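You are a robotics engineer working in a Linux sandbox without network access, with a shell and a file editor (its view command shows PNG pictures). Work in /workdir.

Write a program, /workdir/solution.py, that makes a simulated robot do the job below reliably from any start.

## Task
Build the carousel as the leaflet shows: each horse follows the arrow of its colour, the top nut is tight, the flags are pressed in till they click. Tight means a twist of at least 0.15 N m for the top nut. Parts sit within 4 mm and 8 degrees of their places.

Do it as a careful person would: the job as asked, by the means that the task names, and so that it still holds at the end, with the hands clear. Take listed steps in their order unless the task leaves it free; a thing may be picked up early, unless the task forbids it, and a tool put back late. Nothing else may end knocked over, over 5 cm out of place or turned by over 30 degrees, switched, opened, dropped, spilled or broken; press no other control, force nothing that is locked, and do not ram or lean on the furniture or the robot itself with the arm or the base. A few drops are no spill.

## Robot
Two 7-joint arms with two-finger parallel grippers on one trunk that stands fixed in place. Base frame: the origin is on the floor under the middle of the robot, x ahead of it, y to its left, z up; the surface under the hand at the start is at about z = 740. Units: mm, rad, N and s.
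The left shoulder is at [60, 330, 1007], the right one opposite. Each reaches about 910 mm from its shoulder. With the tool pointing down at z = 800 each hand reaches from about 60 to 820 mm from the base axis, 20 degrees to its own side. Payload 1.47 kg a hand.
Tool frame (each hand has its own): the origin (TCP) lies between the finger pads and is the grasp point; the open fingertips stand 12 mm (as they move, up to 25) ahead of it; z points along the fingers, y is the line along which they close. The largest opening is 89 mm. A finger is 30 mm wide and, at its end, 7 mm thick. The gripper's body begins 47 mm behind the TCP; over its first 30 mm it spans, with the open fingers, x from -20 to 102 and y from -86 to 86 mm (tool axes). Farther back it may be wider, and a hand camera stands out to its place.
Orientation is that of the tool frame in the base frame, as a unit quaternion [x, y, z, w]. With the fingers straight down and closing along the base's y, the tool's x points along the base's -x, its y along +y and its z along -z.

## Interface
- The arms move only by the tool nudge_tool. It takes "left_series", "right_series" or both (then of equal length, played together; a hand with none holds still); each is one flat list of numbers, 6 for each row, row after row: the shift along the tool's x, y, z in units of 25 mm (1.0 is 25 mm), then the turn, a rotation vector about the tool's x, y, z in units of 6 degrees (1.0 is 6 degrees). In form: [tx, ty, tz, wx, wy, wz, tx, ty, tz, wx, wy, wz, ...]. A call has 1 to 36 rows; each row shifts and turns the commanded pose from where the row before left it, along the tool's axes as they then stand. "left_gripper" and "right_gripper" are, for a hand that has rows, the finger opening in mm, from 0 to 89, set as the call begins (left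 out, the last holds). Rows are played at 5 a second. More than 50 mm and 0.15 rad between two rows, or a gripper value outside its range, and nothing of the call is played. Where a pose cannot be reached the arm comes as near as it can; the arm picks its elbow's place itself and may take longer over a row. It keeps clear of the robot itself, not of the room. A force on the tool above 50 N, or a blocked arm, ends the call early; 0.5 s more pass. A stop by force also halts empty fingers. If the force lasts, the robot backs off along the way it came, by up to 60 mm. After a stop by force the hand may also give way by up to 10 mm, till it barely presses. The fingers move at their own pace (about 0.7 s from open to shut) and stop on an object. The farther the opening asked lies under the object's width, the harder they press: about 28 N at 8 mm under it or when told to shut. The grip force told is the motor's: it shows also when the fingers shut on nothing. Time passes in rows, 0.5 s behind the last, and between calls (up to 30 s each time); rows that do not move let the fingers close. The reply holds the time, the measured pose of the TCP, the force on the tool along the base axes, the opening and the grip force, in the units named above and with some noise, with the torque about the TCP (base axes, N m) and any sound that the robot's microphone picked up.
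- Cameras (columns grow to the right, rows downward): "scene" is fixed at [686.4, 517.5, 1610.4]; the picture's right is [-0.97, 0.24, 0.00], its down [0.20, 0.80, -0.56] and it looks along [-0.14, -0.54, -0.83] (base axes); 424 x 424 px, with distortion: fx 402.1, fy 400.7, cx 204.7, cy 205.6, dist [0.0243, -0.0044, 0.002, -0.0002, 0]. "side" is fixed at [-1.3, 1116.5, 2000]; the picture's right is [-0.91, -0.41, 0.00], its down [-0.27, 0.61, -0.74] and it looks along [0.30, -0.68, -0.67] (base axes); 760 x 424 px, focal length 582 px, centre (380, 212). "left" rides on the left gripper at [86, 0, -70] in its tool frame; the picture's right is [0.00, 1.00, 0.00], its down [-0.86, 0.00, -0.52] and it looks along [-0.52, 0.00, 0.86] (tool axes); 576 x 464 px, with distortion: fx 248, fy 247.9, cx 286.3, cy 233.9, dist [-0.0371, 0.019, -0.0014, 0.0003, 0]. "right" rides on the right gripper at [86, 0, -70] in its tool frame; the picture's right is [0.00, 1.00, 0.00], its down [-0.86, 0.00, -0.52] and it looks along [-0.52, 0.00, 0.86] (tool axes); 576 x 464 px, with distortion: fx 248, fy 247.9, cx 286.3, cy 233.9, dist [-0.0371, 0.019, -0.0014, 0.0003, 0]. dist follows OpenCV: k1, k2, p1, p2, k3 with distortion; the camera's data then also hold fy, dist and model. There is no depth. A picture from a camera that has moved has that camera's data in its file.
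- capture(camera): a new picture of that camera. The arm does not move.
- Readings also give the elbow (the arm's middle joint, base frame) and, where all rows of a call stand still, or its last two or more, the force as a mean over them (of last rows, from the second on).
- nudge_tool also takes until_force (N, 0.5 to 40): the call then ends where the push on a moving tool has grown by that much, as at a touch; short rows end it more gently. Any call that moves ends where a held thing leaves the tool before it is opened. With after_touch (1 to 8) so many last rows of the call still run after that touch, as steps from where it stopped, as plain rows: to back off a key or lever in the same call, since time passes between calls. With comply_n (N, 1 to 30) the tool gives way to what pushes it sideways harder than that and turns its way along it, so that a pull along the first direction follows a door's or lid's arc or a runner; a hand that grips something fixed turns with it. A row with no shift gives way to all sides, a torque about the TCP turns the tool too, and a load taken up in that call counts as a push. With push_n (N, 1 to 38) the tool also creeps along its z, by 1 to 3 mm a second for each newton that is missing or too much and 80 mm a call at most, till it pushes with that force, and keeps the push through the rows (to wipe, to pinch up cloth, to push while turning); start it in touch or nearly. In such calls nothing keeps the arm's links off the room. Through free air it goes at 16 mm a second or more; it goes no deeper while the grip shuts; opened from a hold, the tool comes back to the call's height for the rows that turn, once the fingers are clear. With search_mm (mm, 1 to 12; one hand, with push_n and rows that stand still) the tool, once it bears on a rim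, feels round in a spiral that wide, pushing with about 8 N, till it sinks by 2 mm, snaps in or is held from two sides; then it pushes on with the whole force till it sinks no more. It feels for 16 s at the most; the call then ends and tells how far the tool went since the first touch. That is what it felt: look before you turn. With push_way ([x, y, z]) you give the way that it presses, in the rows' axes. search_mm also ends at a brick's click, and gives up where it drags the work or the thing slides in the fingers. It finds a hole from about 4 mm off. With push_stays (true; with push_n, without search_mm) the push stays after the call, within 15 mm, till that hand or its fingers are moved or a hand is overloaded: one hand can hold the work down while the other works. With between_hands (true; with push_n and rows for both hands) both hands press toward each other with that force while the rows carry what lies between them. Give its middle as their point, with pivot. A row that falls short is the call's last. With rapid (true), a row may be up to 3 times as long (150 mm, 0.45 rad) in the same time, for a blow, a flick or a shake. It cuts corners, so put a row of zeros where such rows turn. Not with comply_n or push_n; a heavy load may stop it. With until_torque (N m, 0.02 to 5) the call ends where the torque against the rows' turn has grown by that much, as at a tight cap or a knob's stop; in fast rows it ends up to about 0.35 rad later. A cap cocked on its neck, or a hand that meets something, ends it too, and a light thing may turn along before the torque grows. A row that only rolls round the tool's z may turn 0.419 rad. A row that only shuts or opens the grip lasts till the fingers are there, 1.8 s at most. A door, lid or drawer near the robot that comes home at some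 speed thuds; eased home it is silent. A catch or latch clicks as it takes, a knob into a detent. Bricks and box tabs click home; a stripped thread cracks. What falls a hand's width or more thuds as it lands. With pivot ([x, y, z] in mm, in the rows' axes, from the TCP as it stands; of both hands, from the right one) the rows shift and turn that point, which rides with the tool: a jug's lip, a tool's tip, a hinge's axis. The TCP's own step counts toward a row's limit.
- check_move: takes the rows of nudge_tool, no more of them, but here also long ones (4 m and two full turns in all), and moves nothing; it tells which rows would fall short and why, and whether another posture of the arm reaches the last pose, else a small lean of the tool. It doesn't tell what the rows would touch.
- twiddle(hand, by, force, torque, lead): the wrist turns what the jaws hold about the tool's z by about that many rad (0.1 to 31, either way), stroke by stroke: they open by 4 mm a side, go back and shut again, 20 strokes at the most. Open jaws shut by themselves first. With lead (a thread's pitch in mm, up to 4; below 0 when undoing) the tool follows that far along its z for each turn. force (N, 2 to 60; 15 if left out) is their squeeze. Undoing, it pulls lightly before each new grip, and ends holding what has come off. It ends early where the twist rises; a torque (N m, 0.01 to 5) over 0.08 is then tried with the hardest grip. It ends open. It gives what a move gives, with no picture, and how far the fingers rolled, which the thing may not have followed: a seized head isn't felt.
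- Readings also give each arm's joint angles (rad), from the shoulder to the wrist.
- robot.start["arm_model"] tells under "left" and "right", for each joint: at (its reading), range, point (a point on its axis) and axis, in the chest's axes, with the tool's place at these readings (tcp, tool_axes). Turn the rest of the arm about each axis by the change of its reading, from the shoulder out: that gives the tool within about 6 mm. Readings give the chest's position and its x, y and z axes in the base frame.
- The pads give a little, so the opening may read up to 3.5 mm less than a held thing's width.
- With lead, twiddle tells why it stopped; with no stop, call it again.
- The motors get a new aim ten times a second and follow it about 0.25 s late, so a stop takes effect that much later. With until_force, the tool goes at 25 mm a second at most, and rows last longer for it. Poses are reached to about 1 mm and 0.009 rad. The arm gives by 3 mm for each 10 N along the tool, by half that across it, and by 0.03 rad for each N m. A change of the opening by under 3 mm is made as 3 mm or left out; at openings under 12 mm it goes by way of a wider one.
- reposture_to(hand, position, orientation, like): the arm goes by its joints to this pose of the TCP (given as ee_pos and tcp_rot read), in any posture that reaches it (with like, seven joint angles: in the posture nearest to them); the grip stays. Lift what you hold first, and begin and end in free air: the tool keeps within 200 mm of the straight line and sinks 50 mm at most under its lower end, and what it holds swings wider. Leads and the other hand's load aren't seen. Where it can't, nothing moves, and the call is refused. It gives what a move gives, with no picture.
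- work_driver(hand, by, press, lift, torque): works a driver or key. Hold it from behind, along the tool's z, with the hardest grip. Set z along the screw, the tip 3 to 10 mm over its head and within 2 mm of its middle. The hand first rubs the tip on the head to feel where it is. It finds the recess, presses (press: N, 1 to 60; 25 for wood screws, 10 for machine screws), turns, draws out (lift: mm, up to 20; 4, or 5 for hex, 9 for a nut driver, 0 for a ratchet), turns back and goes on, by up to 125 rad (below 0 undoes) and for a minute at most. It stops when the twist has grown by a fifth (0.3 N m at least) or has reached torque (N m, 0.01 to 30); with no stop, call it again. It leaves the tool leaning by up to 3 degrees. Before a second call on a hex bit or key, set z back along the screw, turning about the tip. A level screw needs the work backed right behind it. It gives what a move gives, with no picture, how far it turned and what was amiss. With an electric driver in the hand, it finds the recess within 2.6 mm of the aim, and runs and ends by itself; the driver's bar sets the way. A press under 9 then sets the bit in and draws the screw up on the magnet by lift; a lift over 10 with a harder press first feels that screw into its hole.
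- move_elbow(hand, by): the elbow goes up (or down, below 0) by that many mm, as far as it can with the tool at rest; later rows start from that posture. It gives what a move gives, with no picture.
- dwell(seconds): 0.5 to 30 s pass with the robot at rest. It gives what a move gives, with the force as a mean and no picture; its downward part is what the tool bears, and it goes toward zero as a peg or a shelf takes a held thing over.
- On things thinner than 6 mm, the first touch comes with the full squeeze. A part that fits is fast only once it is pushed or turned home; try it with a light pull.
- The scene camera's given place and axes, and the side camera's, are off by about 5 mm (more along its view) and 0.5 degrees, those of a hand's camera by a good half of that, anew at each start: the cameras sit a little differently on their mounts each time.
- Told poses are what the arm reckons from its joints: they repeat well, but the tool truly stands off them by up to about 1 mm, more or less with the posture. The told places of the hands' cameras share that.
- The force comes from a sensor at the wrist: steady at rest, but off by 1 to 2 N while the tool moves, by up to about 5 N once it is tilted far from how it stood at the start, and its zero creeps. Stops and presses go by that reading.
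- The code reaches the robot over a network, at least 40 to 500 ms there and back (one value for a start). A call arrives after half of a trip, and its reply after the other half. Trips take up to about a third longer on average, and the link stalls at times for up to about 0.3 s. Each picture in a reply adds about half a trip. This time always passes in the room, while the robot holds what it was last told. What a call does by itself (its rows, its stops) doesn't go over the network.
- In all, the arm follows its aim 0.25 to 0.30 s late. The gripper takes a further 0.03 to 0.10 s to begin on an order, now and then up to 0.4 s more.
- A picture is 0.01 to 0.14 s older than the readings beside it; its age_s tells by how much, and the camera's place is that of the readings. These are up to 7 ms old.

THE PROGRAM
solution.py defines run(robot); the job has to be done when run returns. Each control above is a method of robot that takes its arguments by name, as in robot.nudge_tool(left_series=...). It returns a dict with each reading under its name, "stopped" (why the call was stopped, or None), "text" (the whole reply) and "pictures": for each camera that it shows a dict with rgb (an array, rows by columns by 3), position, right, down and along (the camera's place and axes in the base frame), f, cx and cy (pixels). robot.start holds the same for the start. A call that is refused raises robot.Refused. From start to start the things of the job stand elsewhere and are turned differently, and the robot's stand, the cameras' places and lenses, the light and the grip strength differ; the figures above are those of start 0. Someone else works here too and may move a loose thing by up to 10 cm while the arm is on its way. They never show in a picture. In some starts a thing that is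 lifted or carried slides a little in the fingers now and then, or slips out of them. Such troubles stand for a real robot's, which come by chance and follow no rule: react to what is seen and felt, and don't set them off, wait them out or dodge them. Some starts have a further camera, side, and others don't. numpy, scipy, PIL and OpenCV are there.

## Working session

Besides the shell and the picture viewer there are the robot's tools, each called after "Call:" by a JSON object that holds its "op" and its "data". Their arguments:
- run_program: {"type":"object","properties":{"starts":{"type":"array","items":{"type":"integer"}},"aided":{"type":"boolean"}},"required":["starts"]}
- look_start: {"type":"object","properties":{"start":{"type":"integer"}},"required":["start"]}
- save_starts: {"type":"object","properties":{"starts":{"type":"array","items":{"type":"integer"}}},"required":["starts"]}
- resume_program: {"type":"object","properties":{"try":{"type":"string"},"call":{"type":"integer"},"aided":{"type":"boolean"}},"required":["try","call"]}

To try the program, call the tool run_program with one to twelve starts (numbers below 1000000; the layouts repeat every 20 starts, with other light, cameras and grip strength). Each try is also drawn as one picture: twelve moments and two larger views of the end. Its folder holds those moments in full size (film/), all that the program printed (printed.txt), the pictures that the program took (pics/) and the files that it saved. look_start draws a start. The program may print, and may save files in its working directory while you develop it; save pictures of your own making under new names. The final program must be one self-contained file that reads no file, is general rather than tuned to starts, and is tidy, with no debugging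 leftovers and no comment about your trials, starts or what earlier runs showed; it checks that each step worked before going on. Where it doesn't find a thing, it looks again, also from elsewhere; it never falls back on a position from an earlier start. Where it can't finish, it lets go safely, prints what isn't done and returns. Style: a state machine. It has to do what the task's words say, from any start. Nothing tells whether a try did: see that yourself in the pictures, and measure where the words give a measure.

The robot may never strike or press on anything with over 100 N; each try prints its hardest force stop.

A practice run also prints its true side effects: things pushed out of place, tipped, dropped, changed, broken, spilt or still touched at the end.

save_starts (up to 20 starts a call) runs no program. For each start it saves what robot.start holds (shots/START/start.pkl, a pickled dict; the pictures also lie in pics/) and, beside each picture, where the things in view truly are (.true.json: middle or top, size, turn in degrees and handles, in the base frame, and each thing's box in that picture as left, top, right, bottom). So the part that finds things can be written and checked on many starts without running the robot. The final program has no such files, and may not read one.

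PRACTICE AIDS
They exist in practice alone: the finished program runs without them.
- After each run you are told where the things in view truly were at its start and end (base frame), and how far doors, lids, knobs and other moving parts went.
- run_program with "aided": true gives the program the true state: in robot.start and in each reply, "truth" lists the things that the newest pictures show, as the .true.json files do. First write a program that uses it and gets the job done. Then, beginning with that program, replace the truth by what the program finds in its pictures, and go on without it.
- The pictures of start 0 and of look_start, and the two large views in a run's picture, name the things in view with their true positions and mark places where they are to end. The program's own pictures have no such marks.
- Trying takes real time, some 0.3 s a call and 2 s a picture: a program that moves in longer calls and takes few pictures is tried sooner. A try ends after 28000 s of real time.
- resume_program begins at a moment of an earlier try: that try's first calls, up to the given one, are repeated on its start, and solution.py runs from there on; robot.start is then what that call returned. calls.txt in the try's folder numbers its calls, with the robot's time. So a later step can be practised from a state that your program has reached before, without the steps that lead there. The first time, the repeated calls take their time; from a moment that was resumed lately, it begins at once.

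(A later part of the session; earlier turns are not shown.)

```bash
cd /workdir; cat src/c_job.py
```

```text
# ---------------------------------------------------------------- the job

State = Enum("State", "CALIBRATE NEXT SURVEY APPROACH GRASP CARRY AIM INSERT TIGHTEN RELEASE CHECK "
                      "RECOVER PICK_UP SET_DOWN HAND_OVER DRAG FINISH")

TOUCH = 3.5
SNUG, FIRM = 0.18, 0.25
PITCH = 1.25
MIDWAY = (420.0, 0.0)


class Step:
    """A part and its seat on the base.

    mouth is the height at which it first meets its mate, gap the height over that from which it is
    aimed, facing the camera's bearing against the part's x (None if any will do), and top the tool's
    height for carrying it over everything. home is where the part stood at first, felt tells that it
    was felt to go home, and missed lists pinches that failed."""

    def __init__(self, part, seat, mouth=BASE.ROD, gap=12.0, facing=None):
        self.part, self.seat, self.mouth, self.gap, self.facing = part, seat, mouth, gap, facing
        self.on_rod, self.top = facing is None, CRUISE if part in (NUT, FLAG) else HIGH
        self.arm = self.home = None
        self.tries, self.felt, self.missed = Counter(), False, []

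    def count(self, action, limit):
        """Counts a try at an action, and gives up beyond the limit."""
        self.tries[action] += 1
        if self.tries[action] > limit:
            raise Trouble(f"cannot {action} the {self.part.name}")
        return self.tries[action]


def leaflet(arrows):
    """The steps in the leaflet's order, for these arrows by their angle on the base."""
    ring = (240, 300, 0, 60, 120, 180)
    steps = [Step(COLUMN, frame())]
    for angle in ring:
        colour, way = arrows[angle]
        seat = frame(polar(BASE.RING, angle, -BASE.SOCKET), angle + 90 * way)
        steps.append(Step(HORSES[colour], seat, mouth=0.0, gap=33.0, facing=-90 * way))
    canopy = COLUMN.height + DISC.THICK
    steps += [Step(DISC, frame(COLUMN.height * UP)), Step(ROOF, frame(canopy * UP)),
              Step(NUT, frame((canopy + ROOF.height) * UP))]
    for angle in ring:
        seat = frame(polar(DISC.RING, angle, canopy - FLAG.PEG), -90)
        steps.append(Step(FLAG, seat, mouth=canopy, gap=14.0, facing=180))
    return steps


def spots(centre, reach, z, pitch):
    """Level grid points about a centre, listed block by block."""
    points = grid(reach, int(2 * reach / pitch) + 1) + np.r_[centre[:2], z]
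    return points[np.argsort(points[:, :2] // 36 @ [100, 1], kind="stable")]


def sightings(view, part, z, pitch=3.0):
    """Where a view shows a part standing at that height, best first."""
    ahead = view.eye + view.camera[:3, 2] * [120, 120, 0]
    points = spots(ahead, 260, z, pitch)
    points = points[view.faces(points + 0.5 * part.height * UP)]
    return search(view, part, points, part.least) if len(points) else []


class Job:
    """base is the carousel's pose, marker the part by which it is seen, loose the parts still to fit, and
    stands the racks that they came on. found is the pose of the part in work before it is gripped,
    taken how it lay in the tool's frame when it was gripped, and grip how it lies now. rights tells
    that a fallen part is held so that it can be stood up or passed on."""

    def __init__(self, robot):
        self.link = Link(robot)
        self.arms = [Arm(self.link, side) for side in ("right", "left")]
        self.base, self.marker = None, (BASE, frame())
        self.steps, self.done, self.loose, self.stands = None, [], {}, np.zeros((0, 3))
        self.found = self.taken = self.grip = self.rights = None

    def run(self, state=State.CALIBRATE):
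        try:
            while state is not State.FINISH:
                try:
                    state = getattr(self, state.name.lower())()
                except Slipped:
                    state = State.RECOVER
        except (Trouble, self.link.robot.Refused) as trouble:
            print("Stopped:", trouble)
            self.let_go()
        for arm in self.arms:
            arm.park()
        undone = ["the whole carousel"] if self.steps is None else [step.part.name for step in self.steps]
        print("Not done: " + ", ".join(undone) if undone else "The carousel is built.")

    # ------------------------------------------------------------ what the states share

    @property
    def step(self):
        return self.steps[0]

    @property
    def board(self):
        return self.base[2, 3] - BASE.HEIGHT

    @property
    def held(self):
        return self.arm.pose @ self.grip

    @property
    def height(self):
        """How far the lower end of the part in hand is over the platform."""
        return (self.held - self.base)[2, 3]

    def use(self, arm):
        self.other(arm).park()
        self.arm = arm

    def other(self, arm):
        return self.arms[1 - self.arms.index(arm)]

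    def nearest_arms(self, place):
        return sorted(self.arms, key=lambda arm: apart(place, arm.shoulder))

    def lookouts(self, attempt):
        """Poses from which the arm in use sees its half of the table; others at each attempt."""
        facing = (180, 240, 120, 0)[attempt % 4]
        for ahead, aside in ((520, 240), (650, 170)):
            middle = np.array([ahead, aside * self.arm.outward, 960])
            yield upright(middle + polar(25, facing), facing)

    def seat(self):
        """Where the part in hand belongs, in the nearest of the turns that are all the same."""
        seat = self.base @ self.step.seat
        off = yaw_of(self.held) - yaw_of(seat)
        period = self.step.part.period
        return seat @ frame(yaw=off - wrap(off, period) if period else off)

    def tool_for(self, height):
        """The tool's pose that holds the part over its seat, its end at that height over the platform."""
        return shifted(self.seat(), (height - self.step.seat[2, 3]) * UP) @ np.linalg.inv(self.grip)

    def check_hold(self):
        if self.arm.reading("opening") < 2:
            raise Slipped

    def locate(self, view):
        """Measures the carousel's pose anew. Tells whether the view allowed it."""
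        part, seat = self.marker
        expected = self.base @ seat
        doubt = (3, 3, 0, 0, 0, 2)
        pose, agreeing = fit(view, part.outline, expected, doubt)
        rough = [climb([view], part, expected, 12, 30)]
        if agreeing < 60:
            rough += search(view, part, spots(expected[:3, 3], 130, expected[2, 3], 5), part.least)[:1]
        guesses = [shifted(guess, 0, turn * UP) for _, guess in rough for turn in (0, -5, 5)]
        for guess in guesses + [shifted(expected, shift) for shift in grid(3, 2)]:
            other, count = fit(view, part.outline, guess, doubt)
            if count > agreeing + 5:
                pose, agreeing = other, count
        if agreeing < 35:
            return False
        turn = wrap(yaw_of(pose) - yaw_of(expected), part.period)
        self.base = frame(pose[:3, 3], yaw_of(expected) + turn) @ np.linalg.inv(seat)
        return True

    def locate_from_elsewhere(self):
        """Turns the camera to other sides till it shows the carousel, and comes back."""
        start = self.arm.aim
        for turn in (70, -70, 180):
            self.arm.sweep(shifted(start, 0, turn * UP))
            if self.locate(self.arm.look()):
                break
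        else:
            raise Trouble("the carousel is not to be seen")
        self.arm.sweep(start)

    def measure_grip(self, view):
        """Measures how the part lies in the fingers, where it may have slid or swung."""
        part, tool = self.step.part, self.arm.pose
        pinch = tool @ frame((0, 0, FINGERS - 12))
        best = 10
        for slide in range(0, 24, 4):
            for swing in part.swings:
                guess = pinch @ turned((0, swing, 0)) @ frame((0, 0, slide + 12 - FINGERS)) @ self.taken
                doubt = (1, 1, 1.5 if slide else 0.3, 0.7, 0.7, 0.5 if part.slender else 3 * bool(part.period))
                pose, agreeing = fit(view, part.outline, guess, doubt, pivot=pinch[:3, 3])
                worth = agreeing * (0.88 if slide else 1) * (0.85 if swing else 1)
                if worth > best:
                    best, self.grip = worth, np.linalg.inv(tool) @ pose

    def sight(self, view, near, swing=180):
        """The pose of the step's part at or about a place, or None."""
        part = self.step.part
        value, pose = climb([view], part, near, 10, swing)
        if value < part.least:
            others = search(view, part, spots(near[:3, 3], 120, near[2, 3], 3), part.least)
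            others = [other for _, other in others if apart(other, self.base) > BASE.RADIUS
                      and all(apart(other, twin) > 15 for twin in self.loose[part])]
            if not others:
                return None
            pose = others[0]
        doubt = (1, 1, 0, 0, 0, 5 * bool(swing)) if part.slender else (2, 2, 0.5, 0, 0, 5 * bool(part.period))
        return fit(view, part.outline, pose, doubt)[0]

    def tool_at(self, pose):
        """The tool's pose for taking the step's part where it stands."""
        part = self.step.part
        if self.step.on_rod:
            facing = -90 * self.step.arm.outward
            if part is COLUMN:
                facing += wrap(yaw_of(pose) + 7.5 - facing, 15)
        else:
            facing = yaw_of(pose) + self.step.facing
        return upright(apply(pose, (part.lead, 0, part.hold)), facing)

    def hover_at(self, pose):
        """The tool's pose for sighting the step's part; a flag is seen from its broad side."""
        part = self.step.part
        hover = shifted(self.tool_at(pose), (part.height + FINGERS - part.hold + 18) * UP)
        if part is FLAG:
            ahead = bearing(pose[:3, 3] - self.step.arm.shoulder)
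            hover = upright(hover[:3, 3], ahead + wrap(yaw_of(pose) + 90 - ahead, 180))
        return hover

    def detour(self, start, end):
        """Points that lead round the carousel's rod instead of over it."""
        axis = self.base[:3, 3]
        radius, begin = 45.0, bearing(start - axis)
        turn = wrap(bearing(end - axis) - begin)
        first, last = (np.degrees(np.arccos(min(1, radius / apart(point, axis)))) for point in (start, end))
        return [np.r_[(axis + polar(radius, begin + np.sign(turn) * angle))[:2], end[2]]
                for angle in np.arange(first, abs(turn) - last, 20)]

    def book(self, pose):
        """Counts the step as done, with its part at that pose."""
        step = self.steps.pop(0)
        self.done.append(step)
        if step.part is DISC:
            self.marker = DISC, np.linalg.inv(self.base) @ pose
            for later in self.steps:
                if later.part is FLAG:
                    later.seat = self.marker[1] @ np.linalg.inv(step.seat) @ later.seat
        return State.NEXT

    def let_go(self):
        """Sets a part that is still in hand down where it came from, and clears the fingers."""
        arm = self.arm
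        with suppress(Slipped, self.link.robot.Refused):
            if self.grip is not None and arm.reading("opening") > 2:
                home = self.found @ np.linalg.inv(self.grip)
                if arm.travel(shifted(home, 60 * UP), top=self.step.top):
                    arm.move(home, pace=5, until_force=TOUCH)
            arm.grip(min(89, arm.reading("opening") + 12))
            arm.lift(40, pace=10)

    # ------------------------------------------------------------ what the states share when a part has gone astray

    def surroundings(self):
        """The parts that are where they should be, each with its pose."""
        return ([(BASE, self.base)] + [(step.part, self.base @ step.seat) for step in self.done]
                + [(part, pose) for part, poses in self.loose.items() for pose in poses])

    def relief(self, floor, margin=2.0):
        points = [apply(pose, part.points) for part, pose in self.surroundings()]
        return Relief(np.concatenate(points + [self.stands]), min(floor, self.board), margin)

    def hunt(self, place):
        """The pose of the step's part, looked for about a place and then to either side of it, or None."""
        def look_over(middle, **options):
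            self.use(self.nearest_arms(middle)[0])
            self.arm.rise()
            self.arm.grip(89)
            for view in self.arm.look_round(middle, CRUISE - 5, **options):
                hull.add(view, middle)

        for aside in (0, 170, -170):
            hull, middle = Hull(self.step.part, self.surroundings()), np.array([place[0], place[1] + aside, self.board])
            look_over(middle)
            share, pose = hull.find(middle, [arm.shoulder for arm in self.arms])
            if share > 0.42:
                look_over(apply(pose, hull.middle), turn=40, wider=60)
                share, pose = hull.refine(pose, either_end=True)
            if share > 0.5:
                return pose
        return None

    def settled(self, pose):
        """The pose of the step's part, set onto what bears it where the views cannot tell it from that."""
        step, pose = self.step, trued(self.step.part, pose)
        bottom, seat = lowest(step.part, pose), self.base @ step.seat
        rises = [(at - pose)[2, 3] for at in (step.home, seat) if standing(pose) and apart(pose, at) < 5]
        rises = rises or [-self.relief(self.board).room(pose, step.part.points), self.board - bottom, TABLE - bottom]
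        rise = min(rises, key=abs)
        return shifted(pose, rise * UP) if abs(rise) < (12 if standing(pose) else 4.5) else pose

    def ready(self, pose):
        """Tells whether the step's part can be taken at that pose as from its rack."""
        arm, tool = self.step.arm, self.tool_at(pose)
        return (standing(pose) and apart(tool, arm.shoulder) < SPAN + 35 * self.seated(pose)
                and self.relief(pose[2, 3]).room(tool, hand(self.step.part.width + 14)) > 1 and arm.reaches(tool))

    def seated(self, pose):
        """Tells whether the step's part is on its seat; the nut may be anywhere on its thread."""
        seat, play = self.base @ self.step.seat, 16.5 if self.step.part is NUT else 4.5
        return standing(pose) and apart(pose, seat) < 4.5 and abs((pose - seat)[2, 3]) < play

    def can_fit(self, arm):
        """Tells whether an arm could bring the step's part down onto its seat."""
        tool = self.tool_at(self.base @ self.step.seat)
        over = shifted(tool, (self.step.part.height + 20) * UP)
        return arm is self.step.arm or (arm.reaches(tool) and arm.posture(over) is not None)

    def plan_pinch(self, pose, rough=False):
        """The best way to take the step's part at a pose, squarely or roughly, or None."""
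        step, floor = self.step, lowest(self.step.part, pose)
        turns, margin = (level_turns(pose), 1) if rough else (square_turns(step.part, pose), 2)
        for pinch in pinches(step.part, pose, turns, self.relief(floor, margin), self.relief(floor, 7)):
            if all(np.abs((pinch.tool - other) * [1, 1, 1, 0.02]).max() > 0.15 for other in step.missed):
< truncated lines 320-485 >
...for part, poses in self.loose.items() for pose in poses])
        return State.RECOVER if attempt and not self.loose[self.step.part] else State.NEXT

    def approach(self):
        """Goes over the part and sights it from close by."""
        self.use(self.step.arm)
        arm, pose = self.arm, self.found
        for _ in range(5):
            hover = self.hover_at(pose)
            if apart(hover, arm.aim) < 30 and abs(wrap(yaw_of(hover) - yaw_of(arm.aim))) < 30:
                arm.sweep(hover)
            elif not arm.travel(hover, opening=self.step.part.width + 14):
                break
            pose = self.sight(arm.look(), pose)
            if pose is None:
                break
            better = self.hover_at(pose)
            if apart(better, hover) < 5 and abs(wrap(yaw_of(better) - yaw_of(hover))) < 15:
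                self.found = pose
                return State.GRASP
        return State.RECOVER

    def grasp(self):
        step, arm = self.step, self.arm
        part, attempt = step.part, step.count("take", 10)
        level, tool = arm.aim[2, 3], self.tool_at(self.found)
        arm.sweep(shifted(tool, (level - tool[2, 3]) * UP), opening=part.width + 14)
        pose = None if arm.move(tool, pace=5, until_force=6) else self.sight(arm.look(), self.found, 0)
        if pose is not None and apart(pose, self.found) < 4:
            if apart(self.tool_at(pose), arm.pose) > 0.8:
                arm.move(shifted(tool, (pose - self.found)[:3, 3]))
            if abs(arm.grip(0) - part.width) < min(3.5, part.width - 2):
                self.grip = np.linalg.inv(arm.pose) @ pose
                self.grip[1, 3] = 0
                if not step.on_rod:
                    self.grip[:3, :3] = upright((0, 0, 0), step.facing)[:3, :3].T
                self.taken, step.felt = self.grip.copy(), False
                if part is NUT and self.seated(pose):
                    return State.TIGHTEN
                arm.lift(32, pace=8)
                return State.CARRY
            arm.grip(part.width + 14)
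        arm.lift(level - arm.aim[2, 3])
        return State.APPROACH if attempt % 2 else State.RECOVER

    def carry(self):
        """Brings the part over its seat, clear of all that stands on the way."""
        step, arm = self.step, self.arm
        step.count("carry", 10)
        tallest = step.seat[2, 3] + step.part.height if not step.on_rod else step.mouth
        for clearance in (15, 10) if step.part is FLAG else (30, 20, 12):
            high = self.tool_for(tallest + clearance) @ frame((-55 * step.on_rod, 0, 0))
            if arm.posture(high) is not None:
                break
        arm.lift((high - arm.aim)[2, 3])
        self.check_hold()
        arm.sweep(high, by=[] if step.on_rod else self.detour(arm.aim[:3, 3], high[:3, 3]))
        if apart(arm.pose, high) > 25:
            return State.CARRY
        before, view = self.base, arm.look()
        self.check_hold()
        self.measure_grip(view)
        if not self.locate(view):
            self.locate_from_elsewhere()
        return State.AIM if apart(before, self.base) < 8 else State.CARRY

    def aim(self):
        """Sights the part against its seat from close over it, till a new look changes nothing."""
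        step, arm = self.step, self.arm
        for _ in range(3):
            if arm.move(self.tool_for(step.mouth + step.gap), pace=5, until_force=TOUCH):
                return State.CARRY
            before, view = self.base, arm.look()
            self.check_hold()
            self.locate(view)
            self.measure_grip(view)
            if apart(before, self.base) > 8:
                return State.CARRY
            if np.linalg.norm((self.tool_for(step.mouth + step.gap) - arm.pose)[:3, 3] * [1, 1, 0.3]) < 1.5:
                break
        return State.INSERT

    def insert(self):
        """Lowers the part till it touches. Further tries spiral outward from the aim."""
        step, arm = self.step, self.arm
        part, attempt = step.part, step.count("fit", 16)
        end = {NUT: step.mouth - 5, COLUMN: BASE.ROD + 9 - PALM - self.grip[2, 3]}.get(part, step.seat[2, 3])
        above = shifted(self.tool_for(step.mouth + 3), polar(0.75 * np.sqrt(attempt - 1), 137.5 * attempt))
        if not arm.move(above, pace=5, until_force=TOUCH):
            arm.trim(above, self.grip[:3, 3])
            pace, force = (5, TOUCH) if step.on_rod else (3, 2 * TOUCH)
            arm.lift(end - step.mouth - 6, pace=pace, until_force=force)
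        self.check_hold()
        early = self.height - step.mouth
        if early > 2:
            self.taken[2, 3] = self.grip[2, 3] = self.grip[2, 3] + early
        elif self.gone_home():
            return State.TIGHTEN if part is NUT else State.RELEASE
        arm.lift(step.mouth + step.gap - self.height, pace=10)
        return State.AIM if attempt % 4 else State.CARRY

    def gone_home(self):
        """Tells whether the part has entered its mate. Where it stands on a rim, it feels for the hole."""
        step, arm, touched = self.step, self.arm, self.height
        if step.part is ROOF and step.seat[2, 3] + 6 < touched < step.mouth - 10:
            arm.press(10, search_mm=2)
        if step.on_rod:
            return touched < step.mouth - (3 if step.part is NUT else 10)
        if step.part is not FLAG:
            if touched > step.seat[2, 3] + 2:
                arm.press(10, search_mm=3)
            return self.height < 0.5 * step.seat[2, 3]
        if "snap" in arm.press(14, rows=10):
            return True
        told = arm.press(26, search_mm=3)
        if "it sank" in told and "snap" not in told:
            return "snap" in arm.press(34, rows=15) or self.height < touched - 6
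        return "snap" in told

    def pin(self, arm):
        """Presses the platform's edge to the mat with the other hand's shut fingers. Gives the way back."""
        angle = yaw_of(self.base) + 60 * round((120 * arm.outward - yaw_of(self.base)) / 60)
        sideways = upright((0, 0, 0), angle + 180) @ turned((0, 72, 0))

        def corner_at(radius, height):
            return frame(self.base[:3, 3] + polar(radius, angle, height)) @ sideways @ frame((15, 0, -FINGERS))

        way = [corner_at(190, 130), corner_at(110, 10), corner_at(70.5, 10)]
        arm.grip(6)
        if not arm.jump(way[0]) or arm.move(way[1], pace=25) or arm.move(way[2], pace=5, until_force=4):
            raise Trouble("the other hand does not get to the base")
        arm.move(corner_at(70.5, -8), pace=2, until_force=3)
        arm.press(15, rows=10, push_way=(-UP @ sideways[:3, :3]).tolist(), push_stays=True)
        return way[::-1]

    def draw_up(self, zero):
        """Turns the nut on in short steps. Tells whether it then holds the twist."""
        twist = 0.0
        for _ in range(8):
            if twist > FIRM or self.arm.roll_room(1) < 8:
                break
            self.arm.screw(8, spin=4)
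            twist = self.arm.reading("moment")[2] - zero
        return twist > SNUG

    def tighten(self):
        """Runs the nut down in long strokes of the wrist, while the other hand holds the base."""
        arm, helper = self.arm, self.other(self.arm)
        centre, lowest = apply(self.held, NUT.hold * UP), (self.base @ self.step.seat)[2, 3] + NUT.hold
        arm.aim, zero = arm.pose, arm.reading("moment")[2]
        way_back = self.pin(helper)
        try:
            for _ in range(16):
                angle = arm.roll_room(1)
                sink = np.clip(centre[2] - lowest, 0, PITCH * angle / 360)
                if arm.screw(angle, sink, until_torque=SNUG) and self.draw_up(zero):
                    return State.RELEASE
                centre[2] -= sink
                arm.grip(NUT.width + 14)
                arm.screw(-arm.roll_room(-1))
                arm.aim = arm.pose
                arm.move(upright(centre, yaw_of(arm.aim)))
                if abs(arm.grip(0) - NUT.width) > 3.5:
                    raise Slipped
            self.grip = None
            raise Trouble("the top nut does not get tight")
        finally:
            helper.aim = helper.pose
            helper.lift(12, pace=4)
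            helper.move(*way_back[1:], pace=20)
            helper.jump(helper.home)

    def release(self):
        part, arm = self.step.part, self.arm
        arm.grip(part.width + 11)
        arm.lift(part.height + FINGERS - part.hold + 25 + (60 if part is COLUMN else 0), pace=15)
        self.grip, self.step.felt = None, True
        return State.CHECK

    def check(self):
        """Looks whether the part sits where it belongs; if in doubt, from another side too."""
        step, arm = self.step, self.arm
        for attempt in range(3):
            if attempt:
                arm.sweep(arm.above(shifted(arm.aim, 0, 50 * arm.outward * UP)))
            view = arm.look()
            self.locate(view)
            seat = self.base @ step.seat
            value, pose = climb([view], step.part, seat, 6, 12)
            if value > 0.7 * step.part.least and apart(pose, seat) < 4.5:
                break
        else:
            return State.RECOVER
        if step.part is DISC:
            pose = max((fit(view, DISC.outline, guess, (1, 1, 1, 0, 0, 3)) for guess in (seat, pose)),
                       key=lambda result: result[1])[0]
        if step.part is NUT:
            disc = self.base @ self.marker[1]
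            roof = climb([view], ROOF, disc @ frame(DISC.THICK * UP), 3, 30)[1]
            roof = fit(view, ROOF.outline, roof, (1, 1, 0.5, 0, 0, 3))[0]
            self.marker = Canopy(np.linalg.inv(disc) @ roof), self.marker[1]
        return self.book(pose)

    def recover(self):
        """Looks for a part that is not where it should be, and chooses the way to get it back."""
        step, part = self.step, self.step.part
        step.count("get back", 12)
        self.grip = None
        pose = self.hunt(self.arm.pose[:3, 3])
        if pose is None:
            return State.SURVEY
        if step.home is None:
            step.home, step.arm = frame(pose[:3, 3]), self.nearest_arms(pose)[0]
        self.found, seat = self.settled(pose), self.base @ step.seat
        if self.seated(self.found):
            true = part not in (NUT, FLAG) and abs(wrap(yaw_of(pose) - yaw_of(seat), part.period)) < 5
            if step.felt or true or part is COLUMN:
                return self.book(seat)
        return State.APPROACH if self.ready(self.found) else State.PICK_UP

    def pick_up(self):
        """Takes a part that has fallen over, or stands where it cannot be taken as from its rack."""
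        step = self.step
        pinch = None if step.missed[1:] else self.plan_pinch(self.found) or self.plan_pinch(self.found, rough=True)
        if pinch is None:
            return State.DRAG
        arm = pinch.arm
        self.use(arm)
        step.missed.append(pinch.tool)
        back = [shifted(pinch.tool, shift) for shift in (12 * pinch.way, 30 * pinch.way, 30 * pinch.way + 80 * UP)]
        if not arm.travel(back[2], opening=pinch.opening):
            return State.PICK_UP
        floor = min(lowest(step.part, self.found), self.board)
        grazing = apply(pinch.tool, hand(pinch.opening))[:, 2].min() < floor + 3
        if not arm.move(back[1], back[0], pace=8, until_force=TOUCH):
            if arm.move(shifted(pinch.tool, -12 * grazing * pinch.way), pace=2, until_force=2.5):
                arm.lift(0.8)
        if (arm.pose - pinch.tool)[2, 3] < 12 and 2 < arm.grip(0) < pinch.width + 3.5:
            self.grip = np.linalg.inv(pinch.tool) @ self.found
            self.rights = pinch.rights and arm.reading("opening") > pinch.width - 3.5
            step.felt, step.missed = False, []
            arm.move(*back[1:], pace=8)
            return State.HAND_OVER if self.rights and step.part.slender else State.SET_DOWN
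        arm.grip(pinch.opening)
        arm.move(*back[1:], pace=15)
        return State.RECOVER

    def set_down(self):
        """Stands the part on a free place. From a pinch that does not allow it, lays it there instead."""
        arm = self.arm
        self.check_hold()
        for tool in self.lay_downs():
            hang = max(pose[2, 3] - lowest(self.step.part, pose @ self.grip) for pose in (arm.aim, tool))
            if arm.travel(shifted(tool, 110 * UP), top=min(CRUISE + max(hang - 30, 0), self.step.top)):
                break
        else:
            raise Trouble(f"there is no room to set the {self.step.part.name} down")
        if not arm.lift(-98, pace=8, until_force=TOUCH):
            arm.lift(-22, pace=2, until_force=2.5)
        arm.grip(min(89, arm.reading("opening") + 15))
        arm.move(arm.aim @ frame(-45 * UP), pace=10)
        arm.lift(90)
        return State.RECOVER

    def hand_over(self):
        """Passes a part that is too slender to be stood up to the other hand, which then fits it."""
        giver, taker, width = self.arm, self.other(self.arm), self.step.part.width
        grip, self.rights = np.linalg.inv(self.tool_at(frame(2 * UP))), False
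        if not any(giver.travel(tool) for tool in self.meetings(grip)):
            return State.SET_DOWN
        self.check_hold()
        other = giver.pose @ self.grip @ np.linalg.inv(grip)
        if taker.travel(other @ frame(-60 * UP)):
            if not taker.move(other, pace=5, opening=24, until_force=TOUCH) and 2 < taker.grip(0) < width + 3.5:
                giver.grip(26)
                giver.move(giver.aim @ frame(-120 * UP), pace=15)
                self.use(taker)
                self.found, self.grip, self.taken = self.step.home, grip, grip.copy()
                return State.CARRY
            taker.grip(24)
            taker.move(other @ frame(-90 * UP), pace=15)
        self.use(giver)
        return State.SET_DOWN

    def drag(self):
        """Moves a part that the fingers cannot straddle into the open, before or under their shut tips."""
        self.step.missed = []
        for tool, shift, arm in self.drags(self.step.count("draw out", 8) - 1):
            self.use(arm)
            if arm.travel(shifted(tool, 110 * UP), opening=0):
                break
        else:
            raise Trouble(f"the {self.step.part.name} lies where the fingers do not get at it")
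        if not arm.lift(-90, pace=8, until_force=TOUCH) and arm.lift(-40, pace=2, until_force=2.5):
            tip, heights = apply(arm.pose, hand(0))[:, 2].min(), apply(self.found, self.step.part.points)[:, 2]
            if tip < min(heights.min(), self.board) + 3:
                arm.lift(2.5)
                arm.move(shifted(arm.aim, shift), pace=3, until_force=4)
            elif tip < heights.max() + 5:
                down = (-UP @ tool[:3, :3]).tolist()
                arm.move(shifted(arm.aim, shift), pace=3, push_n=3, push_way=down, until_force=6)
        arm.aim = arm.pose
        arm.lift(110, pace=15)
        return State.RECOVER


def run(robot):
    Job(robot).run()
```

```bash
cd /workdir; sed -n 318,488p src/c_job.py
```

```text
        for pinch in pinches(step.part, pose, turns, self.relief(floor, margin), self.relief(floor, 7)):
            if all(np.abs((pinch.tool - other) * [1, 1, 1, 0.02]).max() > 0.15 for other in step.missed):
                arms = [arm for arm in self.nearest_arms(pose) if arm.reaches(pinch.tool, step.top)]
                apt = [arm for arm in arms if not step.part.slender or self.can_fit(self.other(arm))]
                if arms:
                    return pinch._replace(arm=(apt or arms)[0], rights=pinch.rights and bool(apt))
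        return None

    def meetings(self, grip):
        """The tool's poses for offering the part in hand to that grip of the other hand, low over a free place."""
        giver, taker, relief = self.arm, self.other(self.arm), self.relief(self.board, 15)
        side = np.sign(self.grip[0, 2])
        places = self.relief(self.board, 7).clearings(self.base)[:8] + [np.r_[MIDWAY, self.board]]
        for place, height, turn in product(places, (150, 210), (0, 20, -20, 40, -40)):
            tool = upright(place + height * UP, 90 * side * taker.outward + turn) @ turned((0, 60 * side, 0))
            other = tool @ self.grip @ np.linalg.inv(grip)
            roomy = min(relief.room(pose, hand(26)) for pose in (tool, other)) > 20
            if roomy and giver.reaches(tool) and taker.reaches(other):
                yield tool

    def lay_downs(self):
        """The tool's poses that stand the part in hand on a free place, or lay it ready for that, or just leave it."""
        part, arm, relief = self.step.part, self.arm, self.relief(self.board, 7)
        angle = np.degrees(np.arctan2(self.grip[0, 2], -self.grip[2, 2]))
        level = angle - np.copysign(90, angle)
        wanted = [level] if part.slender else [angle, level] if self.rights else [level, angle]
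        tilts = [(tilt, True) for tilt in wanted if abs(tilt) < 62] + [(np.clip(wanted[0], -40, 40), False)]
        places = [self.step.home[:3, 3]] * (part in (DISC, ROOF)) + relief.clearings(arm.aim)[:10]
        turns = sorted(range(-165, 181, 30), key=lambda turn: abs(abs(turn) - 80))
        for (tilt, exact), place, turn in product(tilts, places, turns):
            tool = upright((0, 0, 0), bearing(place - arm.shoulder) + turn * arm.outward) @ turned((0, tilt, 0))
            pose = tool @ self.grip
            shift = place - np.r_[apply(pose, part.height / 2 * UP)[:2], lowest(part, pose)]
            tool, pose = shifted(tool, shift), shifted(pose, shift)
            slack = 0.8 * part.foot if exact else 15
            roomy = relief.room(tool, hand(part.width + 14)) > -slack and relief.room(pose, part.points) > -2
            if roomy and arm.reaches(tool, self.step.top) and (not exact or self.handy(pose)):
                yield tool

    def handy(self, pose):
        """Tells whether one more grip would do to right the step's part from that pose."""
        if standing(pose):
            return self.ready(pose)
        pinch = self.plan_pinch(pose)
        return pinch is not None and pinch.rights

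    def drags(self, attempt):
        """The tool's poses behind or on the part, each with a shift that draws it into the open and an arm for it."""
        part, relief = self.step.part, self.relief(lowest(self.step.part, self.found))
        points = apply(self.found, part.points)
        shifts = [polar(length, heading) for length, heading in product((30, 60, 110, 170), range(0, 360, 10))]
        shifts.sort(key=lambda shift: -relief.gain(points, shift))
        heights = (part.points[:, 2].mean(), 0.8 * part.height, 0.15 * part.height)
        corners = [turned((0, tilt, 0)) @ frame((13 * np.sign(tilt), 0, -FINGERS)) for tilt in (0, 25, -25, 45)]
        edges = [turned((roll, 0, 0)) @ frame((x, -roll / 8, -FINGERS)) for roll in (40, -40) for x in (11, -11)]
        shifts = np.roll(shifts[:40], -3 * attempt, 0)
        for leans, shift, height, behind in product((corners, edges), shifts, heights, (13, 0)):
            near = points[np.hypot(*(points - apply(self.found, height * UP)).T[:2]) < 6]
            start, back = near[near[:, 2] > near[:, 2].max() - 1].mean(0), polar(behind, bearing(-shift))
            if behind:
                start = np.r_[(start + back)[:2], relief.floor + 3]
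            path = line(0 * shift, shift - back, int(np.linalg.norm(shift) / 10) + 2)
            for lean, facing in product(leans, range(0, 360, 30)):
                tool = upright(start, facing) @ lean
                if all(relief.room(shifted(tool, step), hand(0)) > 0 for step in path):
                    for arm in self.nearest_arms(start):
                        if arm.reaches(tool) and arm.reaches(shifted(tool, path[-1])):
                            yield tool, path[-1], arm

    # ------------------------------------------------------------ the states

    def calibrate(self):
        """Each camera circles the base, to find its own seat, the base and the arrows."""
        for _ in range(3):
            self.base = None
            views = [self.circle(arm) for arm in self.arms]
            if all(views):
                break
        else:
            raise Trouble("the views of the base do not agree")
        pose = self.base
        arrows = {angle: BASE.arrow(views[-1], pose, angle) for angle in range(0, 360, 60)}
        front = min((angle for angle in arrows if arrows[angle][0] == "pink"),
                    key=lambda angle: abs(wrap(yaw_of(pose) + angle)), default=0)
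        self.base = pose @ frame(yaw=front)
        self.steps = leaflet({angle: arrows[(angle + front) % 360] for angle in arrows})
        return State.NEXT

    def circle(self, arm):
        """Takes four views of the base and fits the arm's camera to them. Gives them if they agree."""
        self.use(arm)
        rough = self.find_base() if self.base is None else self.base
        arm.aim, arm.offset = shifted(arm.aim, arm.offset), np.zeros(3)
        views, poses = [], []
        for view in arm.look_round(rough[:3, 3]):
            value, pose = climb([view], BASE, rough, 15, 15)
            if value < BASE.least:
                return None
            if not views:
                arm.cast = view.cast_at(apply(pose, arc(66, 0, 0, 175, 10)))
            views.append(view)
            poses.append(fit(view, BASE.outline, pose, (5, 5, 5, 0, 0, 3))[0])
        if len(views) < 3:
            return None
        mount, pose, error = calibrate(views, poses)
        if self.base is None:
            self.base = pose
        offset = (pose - self.base)[:3, 3]
        if error > 0.4 or np.linalg.norm(offset) > 6:
            return None
        arm.mount, arm.offset, arm.aim = mount, offset, shifted(arm.aim, -offset)
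        for view in views:
            view.remount(mount, -offset)
        return views

    def find_base(self):
        for attempt in range(3):
            middle = upright((540, 60 * self.arm.outward, 985), 180)
            for pose in ([] if attempt else [middle]) + list(self.lookouts(attempt)):
                self.arm.travel(pose)
                seen = sightings(self.arm.look(), BASE, TABLE + 28, 6)
                if seen:
                    return seen[0][1]
        raise Trouble("the base is not to be seen")

    def next(self):
        """Chooses the nearest of the step's parts, and the arm for it."""
        if not self.steps:
            return State.FINISH
        step, poses = self.step, self.loose.get(self.step.part)
        if not poses:
            return State.SURVEY
        poses.sort(key=lambda pose: apart(pose, self.base))
        self.found = step.home = poses.pop(0)
        step.arm = self.nearest_arms(step.home)[0]
        return State.APPROACH

    def survey(self):
        """Looks the table over for the parts that are still to be fitted. One that stays unseen may have fallen."""
        attempt = self.step.count("find", 4) - 1
        views = []
        for arm in sorted(self.arms, key=lambda arm: arm is not self.arm):
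            self.use(arm)
            for pose in self.lookouts(attempt):
                arm.travel(pose)
                views.append(arm.look())
        wanted = [step.part for step in self.steps]
        taken, self.loose = [(BASE.RADIUS, self.base)], {}
        for part in (DISC, ROOF, COLUMN, HORSES["pink"], HORSES["teal"], NUT, HORSES["white"], FLAG):
            if part not in wanted:
                continue
            rated = []
            for view in views:
                for _, pose in sightings(view, part, self.board + part.rest):
                    if all(apart(pose, other) > 12 for _, other in rated):
                        middle = pose[:3, 3] + 0.5 * part.height * UP
                        seeing = [view] + [other for other in views if other is not view and other.faces(middle)
                                           and apart(other.eye, pose) < 260]
                        pose = climb(seeing, part, pose, 3, 180)[1]
                        rated.append((np.mean([score(other, part, pose) for other in seeing]), pose))
            self.loose[part] = []
            for value, pose in sorted(rated, key=lambda item: -item[0]):
                free = all(apart(pose, other) > radius + 0.5 * part.radius for radius, other in taken)
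                if free and value > 0.8 * part.least and len(self.loose[part]) < wanted.count(part):
                    self.loose[part].append(pose)
                    taken.append((part.radius, pose))
        if not len(self.stands) and any(self.loose.values()):
            self.stands = stands([(part, pose) for part, poses in self.loose.items() for pose in poses])
        return State.RECOVER if attempt and not self.loose[self.step.part] else State.NEXT

    def approach(self):
```

```bash
cd /workdir; ls runs/035_start131 runs/035_start131/film; ls runs/035_start131/pics | wc -l; head -c 1500 runs/035_start131/calls.txt; cat runs/035_start131/printed.txt; for s in 120 121 122 123 124 125 126 127 128 129 130 131; do echo $s $(wc -l < runs/035_start$s/calls.txt) $(tail -1 runs/035_start$s/calls.txt | cut -c1-60) $(grep -ci "left the tool" runs/035_start$s/calls.txt); done
```

```text
runs/035_start131:
calls.txt
film
film.png
pics
printed.txt
solution.py

runs/035_start131/film:
00_0s.png
01_28s.png
02_102s.png
03_131s.png
04_193s.png
05_255s.png
06_365s.png
07_460s.png
08_649s.png
09_807s.png
10_1066s.png
11_1184s.png
260
1 2.2 s reposture_to
2 4.5 s reposture_to
3 4.7 s capture
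4 7.6 s reposture_to
5 7.9 s capture
6 11.0 s reposture_to
7 11.2 s capture
8 14.8 s reposture_to
9 15.0 s capture
10 18.7 s reposture_to
11 18.9 s capture
12 22.3 s reposture_to
13 27.8 s reposture_to
14 28.0 s capture
15 31.2 s reposture_to
16 31.4 s capture
17 34.8 s reposture_to
18 35.0 s capture
19 38.9 s reposture_to
20 39.1 s capture
21 47.1 s reposture_to
22 47.3 s capture
23 49.6 s reposture_to
24 49.8 s capture
25 55.8 s reposture_to
26 61.6 s reposture_to
27 61.9 s capture
28 64.3 s reposture_to
29 64.5 s capture
30 96.9 s reposture_to
31 98.7 s nudge_tool
32 98.9 s capture
33 100.4 s nudge_tool
34 102.5 s nudge_tool
35 102.7 s capture
36 104.3 s nudge_tool
37 105.8 s nudge_tool
38 108.1 s nudge_tool
39 109.8 s nudge_tool
40 112.0 s reposture_to
41 112.2 s capture
42 115.0 s reposture_to
43 115.2 s capture
44 118.7 s reposture_to
45 118.9 s capture
46 122.4 s reposture_to
47 122.6 s capture
48 131.3 s nudge_tool
49 136.9 s reposture_to
50 137.1 s capture
51 139.8 s reposture_to
52 140.0 s capture
53 143.3 s reposture_to
54 143.5 s capture
55 147.3 s reposture_to
56 147.6 s capture
57 160.9 s reposture_to
58 163.9 s reposture_to
59 166.3 s reposture_to
60 171.5 s reposture_to
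61 173.0 s nudge_tool
62 177.6 s nudge_tool
63 180.8 s nudge_tool
64 182.3 s nudge_tool
65 186.2 s nudge_tool
66 189.9 s nudge_tool
67 193.3 s reposture_to
68 194.6 s nudge_tool
69 199.2 s nudge_tool
70 201.1 s nudge_tool
71 202.4 s nudgStopped: cannot fit the top nut
Not done: top nut, flag, flag, flag, flag, flag, flag
120 422 422 874.4 s reposture_to 0
121 437 437 896.7 s reposture_to 0
122 435 435 960.3 s reposture_to 0
123 442 442 1060.9 s reposture_to 0
124 470 470 941.8 s reposture_to 0
125 637 637 1340.9 s reposture_to 0
126 416 416 1013.4 s reposture_to 0
127 430 430 960.3 s reposture_to 0
128 477 477 1100.1 s reposture_to 0
129 536 536 1254.1 s reposture_to 0
130 443 443 919.6 s reposture_to 0
131 521 521 1183.5 s reposture_to 0
```

View /workdir/runs/035_start131/film.png

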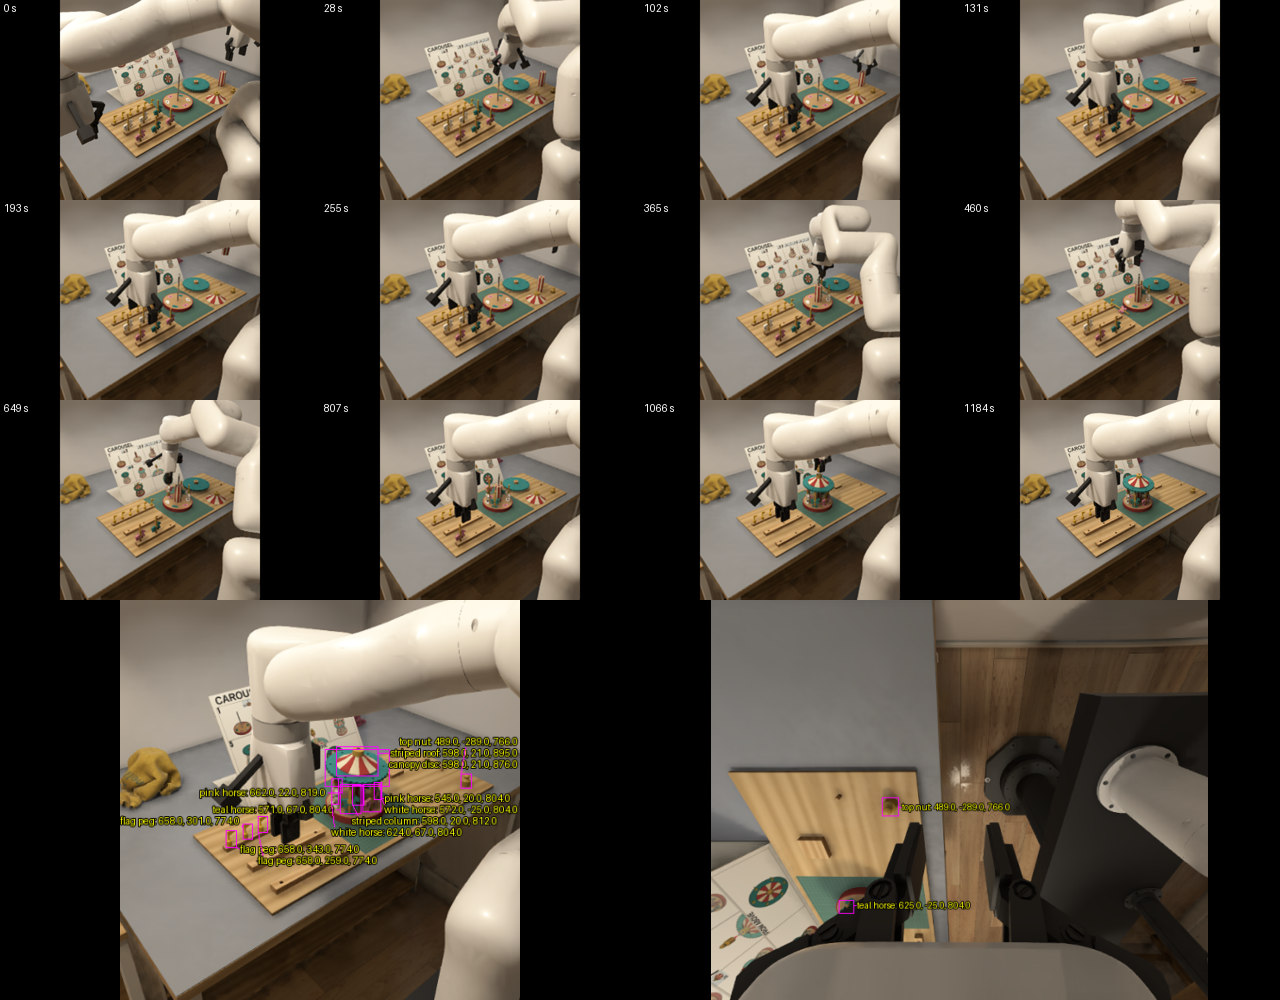

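```bash
cd /workdir; awk '{printf "%s:%s:%s ", $1, $2, substr($4,1,3)} NR%12==0{print ""}' runs/035_start131/calls.txt | head -32; ls runs/035_start131/pics | tr '\n' ' ' | cut -c1-3500; ls dev
```

```text
1:2.2:rep 2:4.5:rep 3:4.7:cap 4:7.6:rep 5:7.9:cap 6:11.0:rep 7:11.2:cap 8:14.8:rep 9:15.0:cap 10:18.7:rep 11:18.9:cap 12:22.3:rep 
13:27.8:rep 14:28.0:cap 15:31.2:rep 16:31.4:cap 17:34.8:rep 18:35.0:cap 19:38.9:rep 20:39.1:cap 21:47.1:rep 22:47.3:cap 23:49.6:rep 24:49.8:cap 
25:55.8:rep 26:61.6:rep 27:61.9:cap 28:64.3:rep 29:64.5:cap 30:96.9:rep 31:98.7:nud 32:98.9:cap 33:100.4:nud 34:102.5:nud 35:102.7:cap 36:104.3:nud 
37:105.8:nud 38:108.1:nud 39:109.8:nud 40:112.0:rep 41:112.2:cap 42:115.0:rep 43:115.2:cap 44:118.7:rep 45:118.9:cap 46:122.4:rep 47:122.6:cap 48:131.3:nud 
49:136.9:rep 50:137.1:cap 51:139.8:rep 52:140.0:cap 53:143.3:rep 54:143.5:cap 55:147.3:rep 56:147.6:cap 57:160.9:rep 58:163.9:rep 59:166.3:rep 60:171.5:rep 
61:173.0:nud 62:177.6:nud 63:180.8:nud 64:182.3:nud 65:186.2:nud 66:189.9:nud 67:193.3:rep 68:194.6:nud 69:199.2:nud 70:201.1:nud 71:202.4:nud 72:204.1:nud 
73:205.4:nud 74:206.5:nud 75:208.1:nud 76:211.3:rep 77:211.5:cap 78:214.3:rep 79:214.6:cap 80:218.1:rep 81:218.3:cap 82:221.9:rep 83:222.1:cap 84:228.8:nud 
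85:234.4:rep 86:234.6:cap 87:237.2:rep 88:237.5:cap 89:240.5:rep 90:240.7:cap 91:244.4:rep 92:244.6:cap 93:255.2:rep 94:257.0:nud 95:257.2:cap 96:258.7:nud 
97:260.9:nud 98:261.1:cap 99:262.9:nud 100:264.5:nud 101:266.4:nud 102:269.1:nud 103:269.2:cap 104:274.3:nud 105:274.5:cap 106:277.7:nud 107:278.6:nud 108:279.5:nud 
109:286.0:nud 110:287.3:nud 111:289.4:nud 112:289.7:cap 113:295.1:rep 114:301.1:rep 115:302.6:nud 116:302.8:cap 117:304.5:nud 118:307.3:nud 119:307.4:cap 120:309.0:nud 
121:310.6:nud 122:312.1:nud 123:315.2:nud 124:315.4:cap 125:322.9:nud 126:323.1:cap 127:329.0:nud 128:329.9:nud 129:330.8:nud 130:332.9:nud 131:334.2:nud 132:335.8:nud 
133:336.0:cap 134:339.3:nud 135:342.2:rep 136:343.5:nud 137:343.7:cap 138:345.3:nud 139:348.1:nud 140:348.2:cap 141:349.4:nud 142:350.8:nud 143:352.3:nud 144:353.9:nud 
145:358.3:nud 146:358.5:cap 147:364.8:nud 148:365.0:cap 149:370.0:nud 150:372.1:nud 151:373.5:nud 152:375.0:nud 153:375.2:cap 154:379.1:nud 155:383.7:rep 156:385.0:nud 
157:385.2:cap 158:386.8:nud 159:389.6:nud 160:389.8:cap 161:391.3:nud 162:392.8:nud 163:394.4:nud 164:397.8:nud 165:399.7:nud 166:402.4:rep 167:402.6:cap 168:405.6:rep 
169:405.8:cap 170:409.1:rep 171:409.3:cap 172:412.6:rep 173:412.8:cap 174:425.2:nud 175:430.8:rep 176:431.0:cap 177:433.9:rep 178:434.1:cap 179:437.4:rep 180:437.7:cap 
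181:441.3:rep 182:441.5:cap 183:460.2:rep 184:461.6:nud 185:466.2:nud 186:468.6:nud 187:469.6:nud 188:470.9:nud 189:474.4:nud 190:478.5:nud 191:483.1:rep 192:484.5:nud 
193:489.4:rep 194:492.5:nud 195:493.8:nud 196:495.1:nud 197:497.5:nud 198:502.6:rep 199:504.4:nud 200:509.1:nud 201:509.3:cap 202:516.2:nud 203:516.4:cap 204:520.5:nud 
205:520.8:cap 206:525.3:nud 207:525.5:cap 208:531.1:nud 209:532.1:nud 210:533.0:nud 211:534.8:nud 212:552.1:nud 213:553.7:nud 214:555.0:nud 215:555.2:cap 216:560.6:nud 
217:561.5:nud 218:562.4:nud 219:564.3:nud 220:581.7:nud 221:583.4:nud 222:584.5:nud 223:584.6:cap 224:588.2:nud 225:588.4:cap 226:593.5:nud 227:595.8:nud 228:613.2:nud 
229:614.9:nud 230:616.4:nud 231:616.6:cap 232:619.5:nud 233:622.0:rep 234:624.8:rep 235:626.2:nud 236:626.4:cap 237:627.9:nud 238:630.6:nud 239:630.9:cap 240:632.1:nud 
241:633.4:nud 242:634.9:nud 243:636.7:nud 244:641.1:nud 245:641.3:cap 246:648.5:nud 247:648.7:cap 248:653.3:nud 249:654.2:nud 250:655.1:nud 251:657.2:nud 252:659.0:nud 
253:660.5:nud 254:660.8:cap 255:663.5:nud 256:669.4:rep 257:670.7:nud 258:670.9:cap 259:672.4:nud 260:675.1:nud 261:675.3:cap 262:676.5:nud 263:677.9:nud 264:679.6:nud 
265:681.3:nud 266:687.1:nud 267:688.8:nud 268:693.1:rep 269:693.2:cap 270:696.0:rep 271:696.2:cap 272:699.5:rep 273:699.7:cap 274:703.0:rep 275:703.2:cap 276:713.4:nud 
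277:718.8:rep 278:719.0:cap 279:721.7:rep 280:721.9:cap 281:725.0:rep 282:725.1:cap 283:728.4:rep 284:728.6:cap 285:739.7:rep 286:741.0:nud 287:745.6:nud 288:747.5:nud 
289:748.9:nud 290:752.4:nud 291:755.5:nud 292:758.5:rep 293:759.8:nud 294:763.0:rep 295:766.1:nud 296:767.5:nud 297:768.8:nud 298:771.1:nud 299:773.7:rep 300:775.2:nud 
301:780.9:nud 302:781.1:cap 303:787.9:nud 304:788.1:cap 305:792.3:nud 306:793.3:nud 307:794.2:nud 308:796.3:nud 309:797.7:nud 310:799.2:nud 311:799.5:cap 312:802.9:nud 
313:806.7:rep 314:809.6:rep 315:810.9:nud 316:811.1:cap 317:812.6:nud 318:815.4:nud 319:815.6:cap 320:816.8:nud 321:818.1:nud 322:819.7:nud 323:821.2:nud 324:829.3:nud 
325:832.4:nud 326:832.6:cap 327:839.0:nud 328:839.2:cap 329:843.6:nud 330:844.5:nud 331:845.5:nud 332:847.8:nud 333:849.1:nud 334:850.6:nud 335:850.8:cap 336:853.6:nud 
337:858.5:rep 338:862.7:rep 339:864.6:nud 340:864.8:cap 341:866.7:nud 342:868.8:nud 343:869.0:cap 344:870.9:nud 345:872.4:nud 346:874.3:nud 347:876.5:nud 348:876.7:cap 
349:883.2:nud 350:883.4:cap 351:887.5:nud 352:888.4:nud 353:889.4:nud 354:890.7:nud 355:891.8:nud 356:892.9:nud 357:893.1:cap 358:897.2:nud 359:900.5:nud 360:901.8:nud 
361:903.2:nud 362:903.4:cap 363:907.0:nud 364:909.2:rep 365:911.0:nud 366:911.2:cap 367:912.6:nud 368:914.8:nud 369:914.9:cap 370:916.7:nud 371:918.4:nud 372:920.4:nud 
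373:922.4:nud 374:922.5:cap 375:928.5:nud 376:928.7:cap 377:932.6:nud 378:932.9:cap 379:936.6:nud 380:937.6:nud 381:940.3:nud 382:958.3:nud 383:960.0:nud 384:961.3:nud 
000_left.json 000_left.png 000_right.json 000_right.png 000_scene.json 000_scene.png 000_side.json 000_side.png 003_right.json 003_right.png 006_right.json 006_right.png 008_right.json 008_right.png 011_right.json 011_right.png 013_right.json 013_right.png 018_left.json 018_left.png 020_left.json 020_left.png 023_left.json 023_left.png 025_left.json 025_left.png 028_left.json 028_left.png 030_left.json 030_left.png 035_right.json 035_right.png 037_right.json 037_right.png 041_right.json 041_right.png 045_right.json 045_right.png 052_right.json 052_right.png 055_right.json 055_right.png 057_right.json 057_right.png 060_right.json 060_right.png 064_right.json 064_right.png 067_right.json 067_right.png 069_right.json 069_right.png 072_right.json 072_right.png 098_right.json 098_right.png 100_right.json 100_right.png 103_right.json 103_right.png 105_right.json 105_right.png 109_right.json 109_right.png 111_right.json 111_right.png 113_right.json 113_right.png 115_right.json 115_right.png 119_right.json 119_right.png 122_right.json 122_right.png 128_right.json 128_right.png 130_right.json 130_right.png 138_right.json 138_right.png 143_left.json 143_left.png 146_left.json 146_left.png 151_left.json 151_left.png 154_left.json 154_left.png 161_left.json 161_left.png 166_left.json 166_left.png 169_left.json 169_left.png 175_left.json 175_left.png 178_left.json 178_left.png 183_left.json 183_left.png 188_left.json 188_left.png 191_left.json 191_left.png 198_left.json 198_left.png 201_left.json 201_left.png 203_left.json 203_left.png 205_left.json 205_left.png 209_left.json 209_left.png 211_left.json 211_left.png 213_left.json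 213_left.png 215_left.json 215_left.png 236_right.json 236_right.png 239_right.json 239_right.png 241_right.json 241_right.png 243_right.json 243_right.png 252_right.json 252_right.png 261_right.json 261_right.png 263_right.json 263_right.png 270_right.json 270_right.png 275_left.json 275_left.png 278_left.json 278_left.png 284_left.json 284_left.png 287_left.json 287_left.png 294_left.json 294_left.png 298_left.json 298_left.png 301_left.json 301_left.png 310_left.json 310_left.png 312_left.json 312_left.png 314_left.json 314_left.png 316_left.json 316_left.png 319_left.json 319_left.png 321_left.json 321_left.png 324_left.json 324_left.png 326_left.json 326_left.png 345_right.json 345_right.png 347_right.json 347_right.png 354_right.json 354_right.png 360_left.json 360_left.png 363_left.json 363_left.png 370_left.json 370_left.png 372_left.json 372_left.png 380_left.json 380_left.png 385_right.json 385_right.png 388_right.json 388_right.png 393_right.json 393_right.png 395_right.json 395_right.png 402_right.json 402_right.png 408_right.json 408_right.png 412_right.json 412_right.png 415_right.json 415_right.png 420_right.json 420_right.png 422_right.json 422_right.png 424_right.json 424_right.png 432_right.json 432_right.png 434_right.json 434_right.png 437_right.json 437_right.png 440_right.json 440_right.png 446_right.json 446_right.png 448_right.json 448_right.png 450_right.json 450_right.png 456_right.json 456_right.png 464_right.json 464_right.png 470_right.json 470_right.png 478_right.json 478_right.png 480_right.json 480_right.png 487_right.json 487_right.png 492_right.json 492_right.png 500_right.json 500_right.png 506_right.json 506_right.png 508_right.json 508_right.png 510_right.json 510_right.png 515_right.json 515_right.png 522_right.json 522_right.png 528_right.json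 528_right.png 534_right.json 534_right.png 
a_vision2_v3.py
a_vision2_v4.py
a_vision2_v5.py
a_vision2_v7.py
a_vision_v2.py
a_vision_v3.py
a_vision_v4.py
a_vision_v5.py
a_vision_v7.py
b_arm_v1.py
b_arm_v2.py
b_arm_v3.py
b_arm_v4.py
b_arm_v5.py
b_arm_v7.py
c_job_v1.py
c_job_v2.py
c_job_v3.py
c_job_v4.py
c_job_v5.py
c_job_v6.py
c_job_v7.py
cal1.py
cal12.pkl
cal_r0.npy
cf.py
col1.py
crop.py
d1.py
d2.py
d3.py
e1.py
e10.py
e11.py
e2.py
e3.py
e33.py
e34.py
e35.py
e36.py
e4.py
e5.py
e6.py
e7.py
e8.py
e9.py
ed.py
f1.py
f2.py
f3.py
final_v7.py
geo.py
h1.py
hf.py
hh.py
ik_t.py
inject.py
ins.py
k1.pkl
k1.py
k2.py
k3.py
k4.py
k5.py
k6.py
ld.py
lg.py
lib0.py
lib1.py
m1.py
m2.py
m3.py
mk.py
ov.py
p0.py
p1.py
p2.py
p3.py
p4.py
p5.py
poses.pkl
rect.py
rl.py
rs.sh
sl.py
sm.py
st12.py
t1.py
t2.py
t3.py
t4.py
t5.py
t6.py
t7.py
t8.py
tail.py
tile.py
vt.py
x1.py
x10.py
x2.py
x3.py
x4.py
x5.py
x6.py
x7.py
x8.py
x9.py
```

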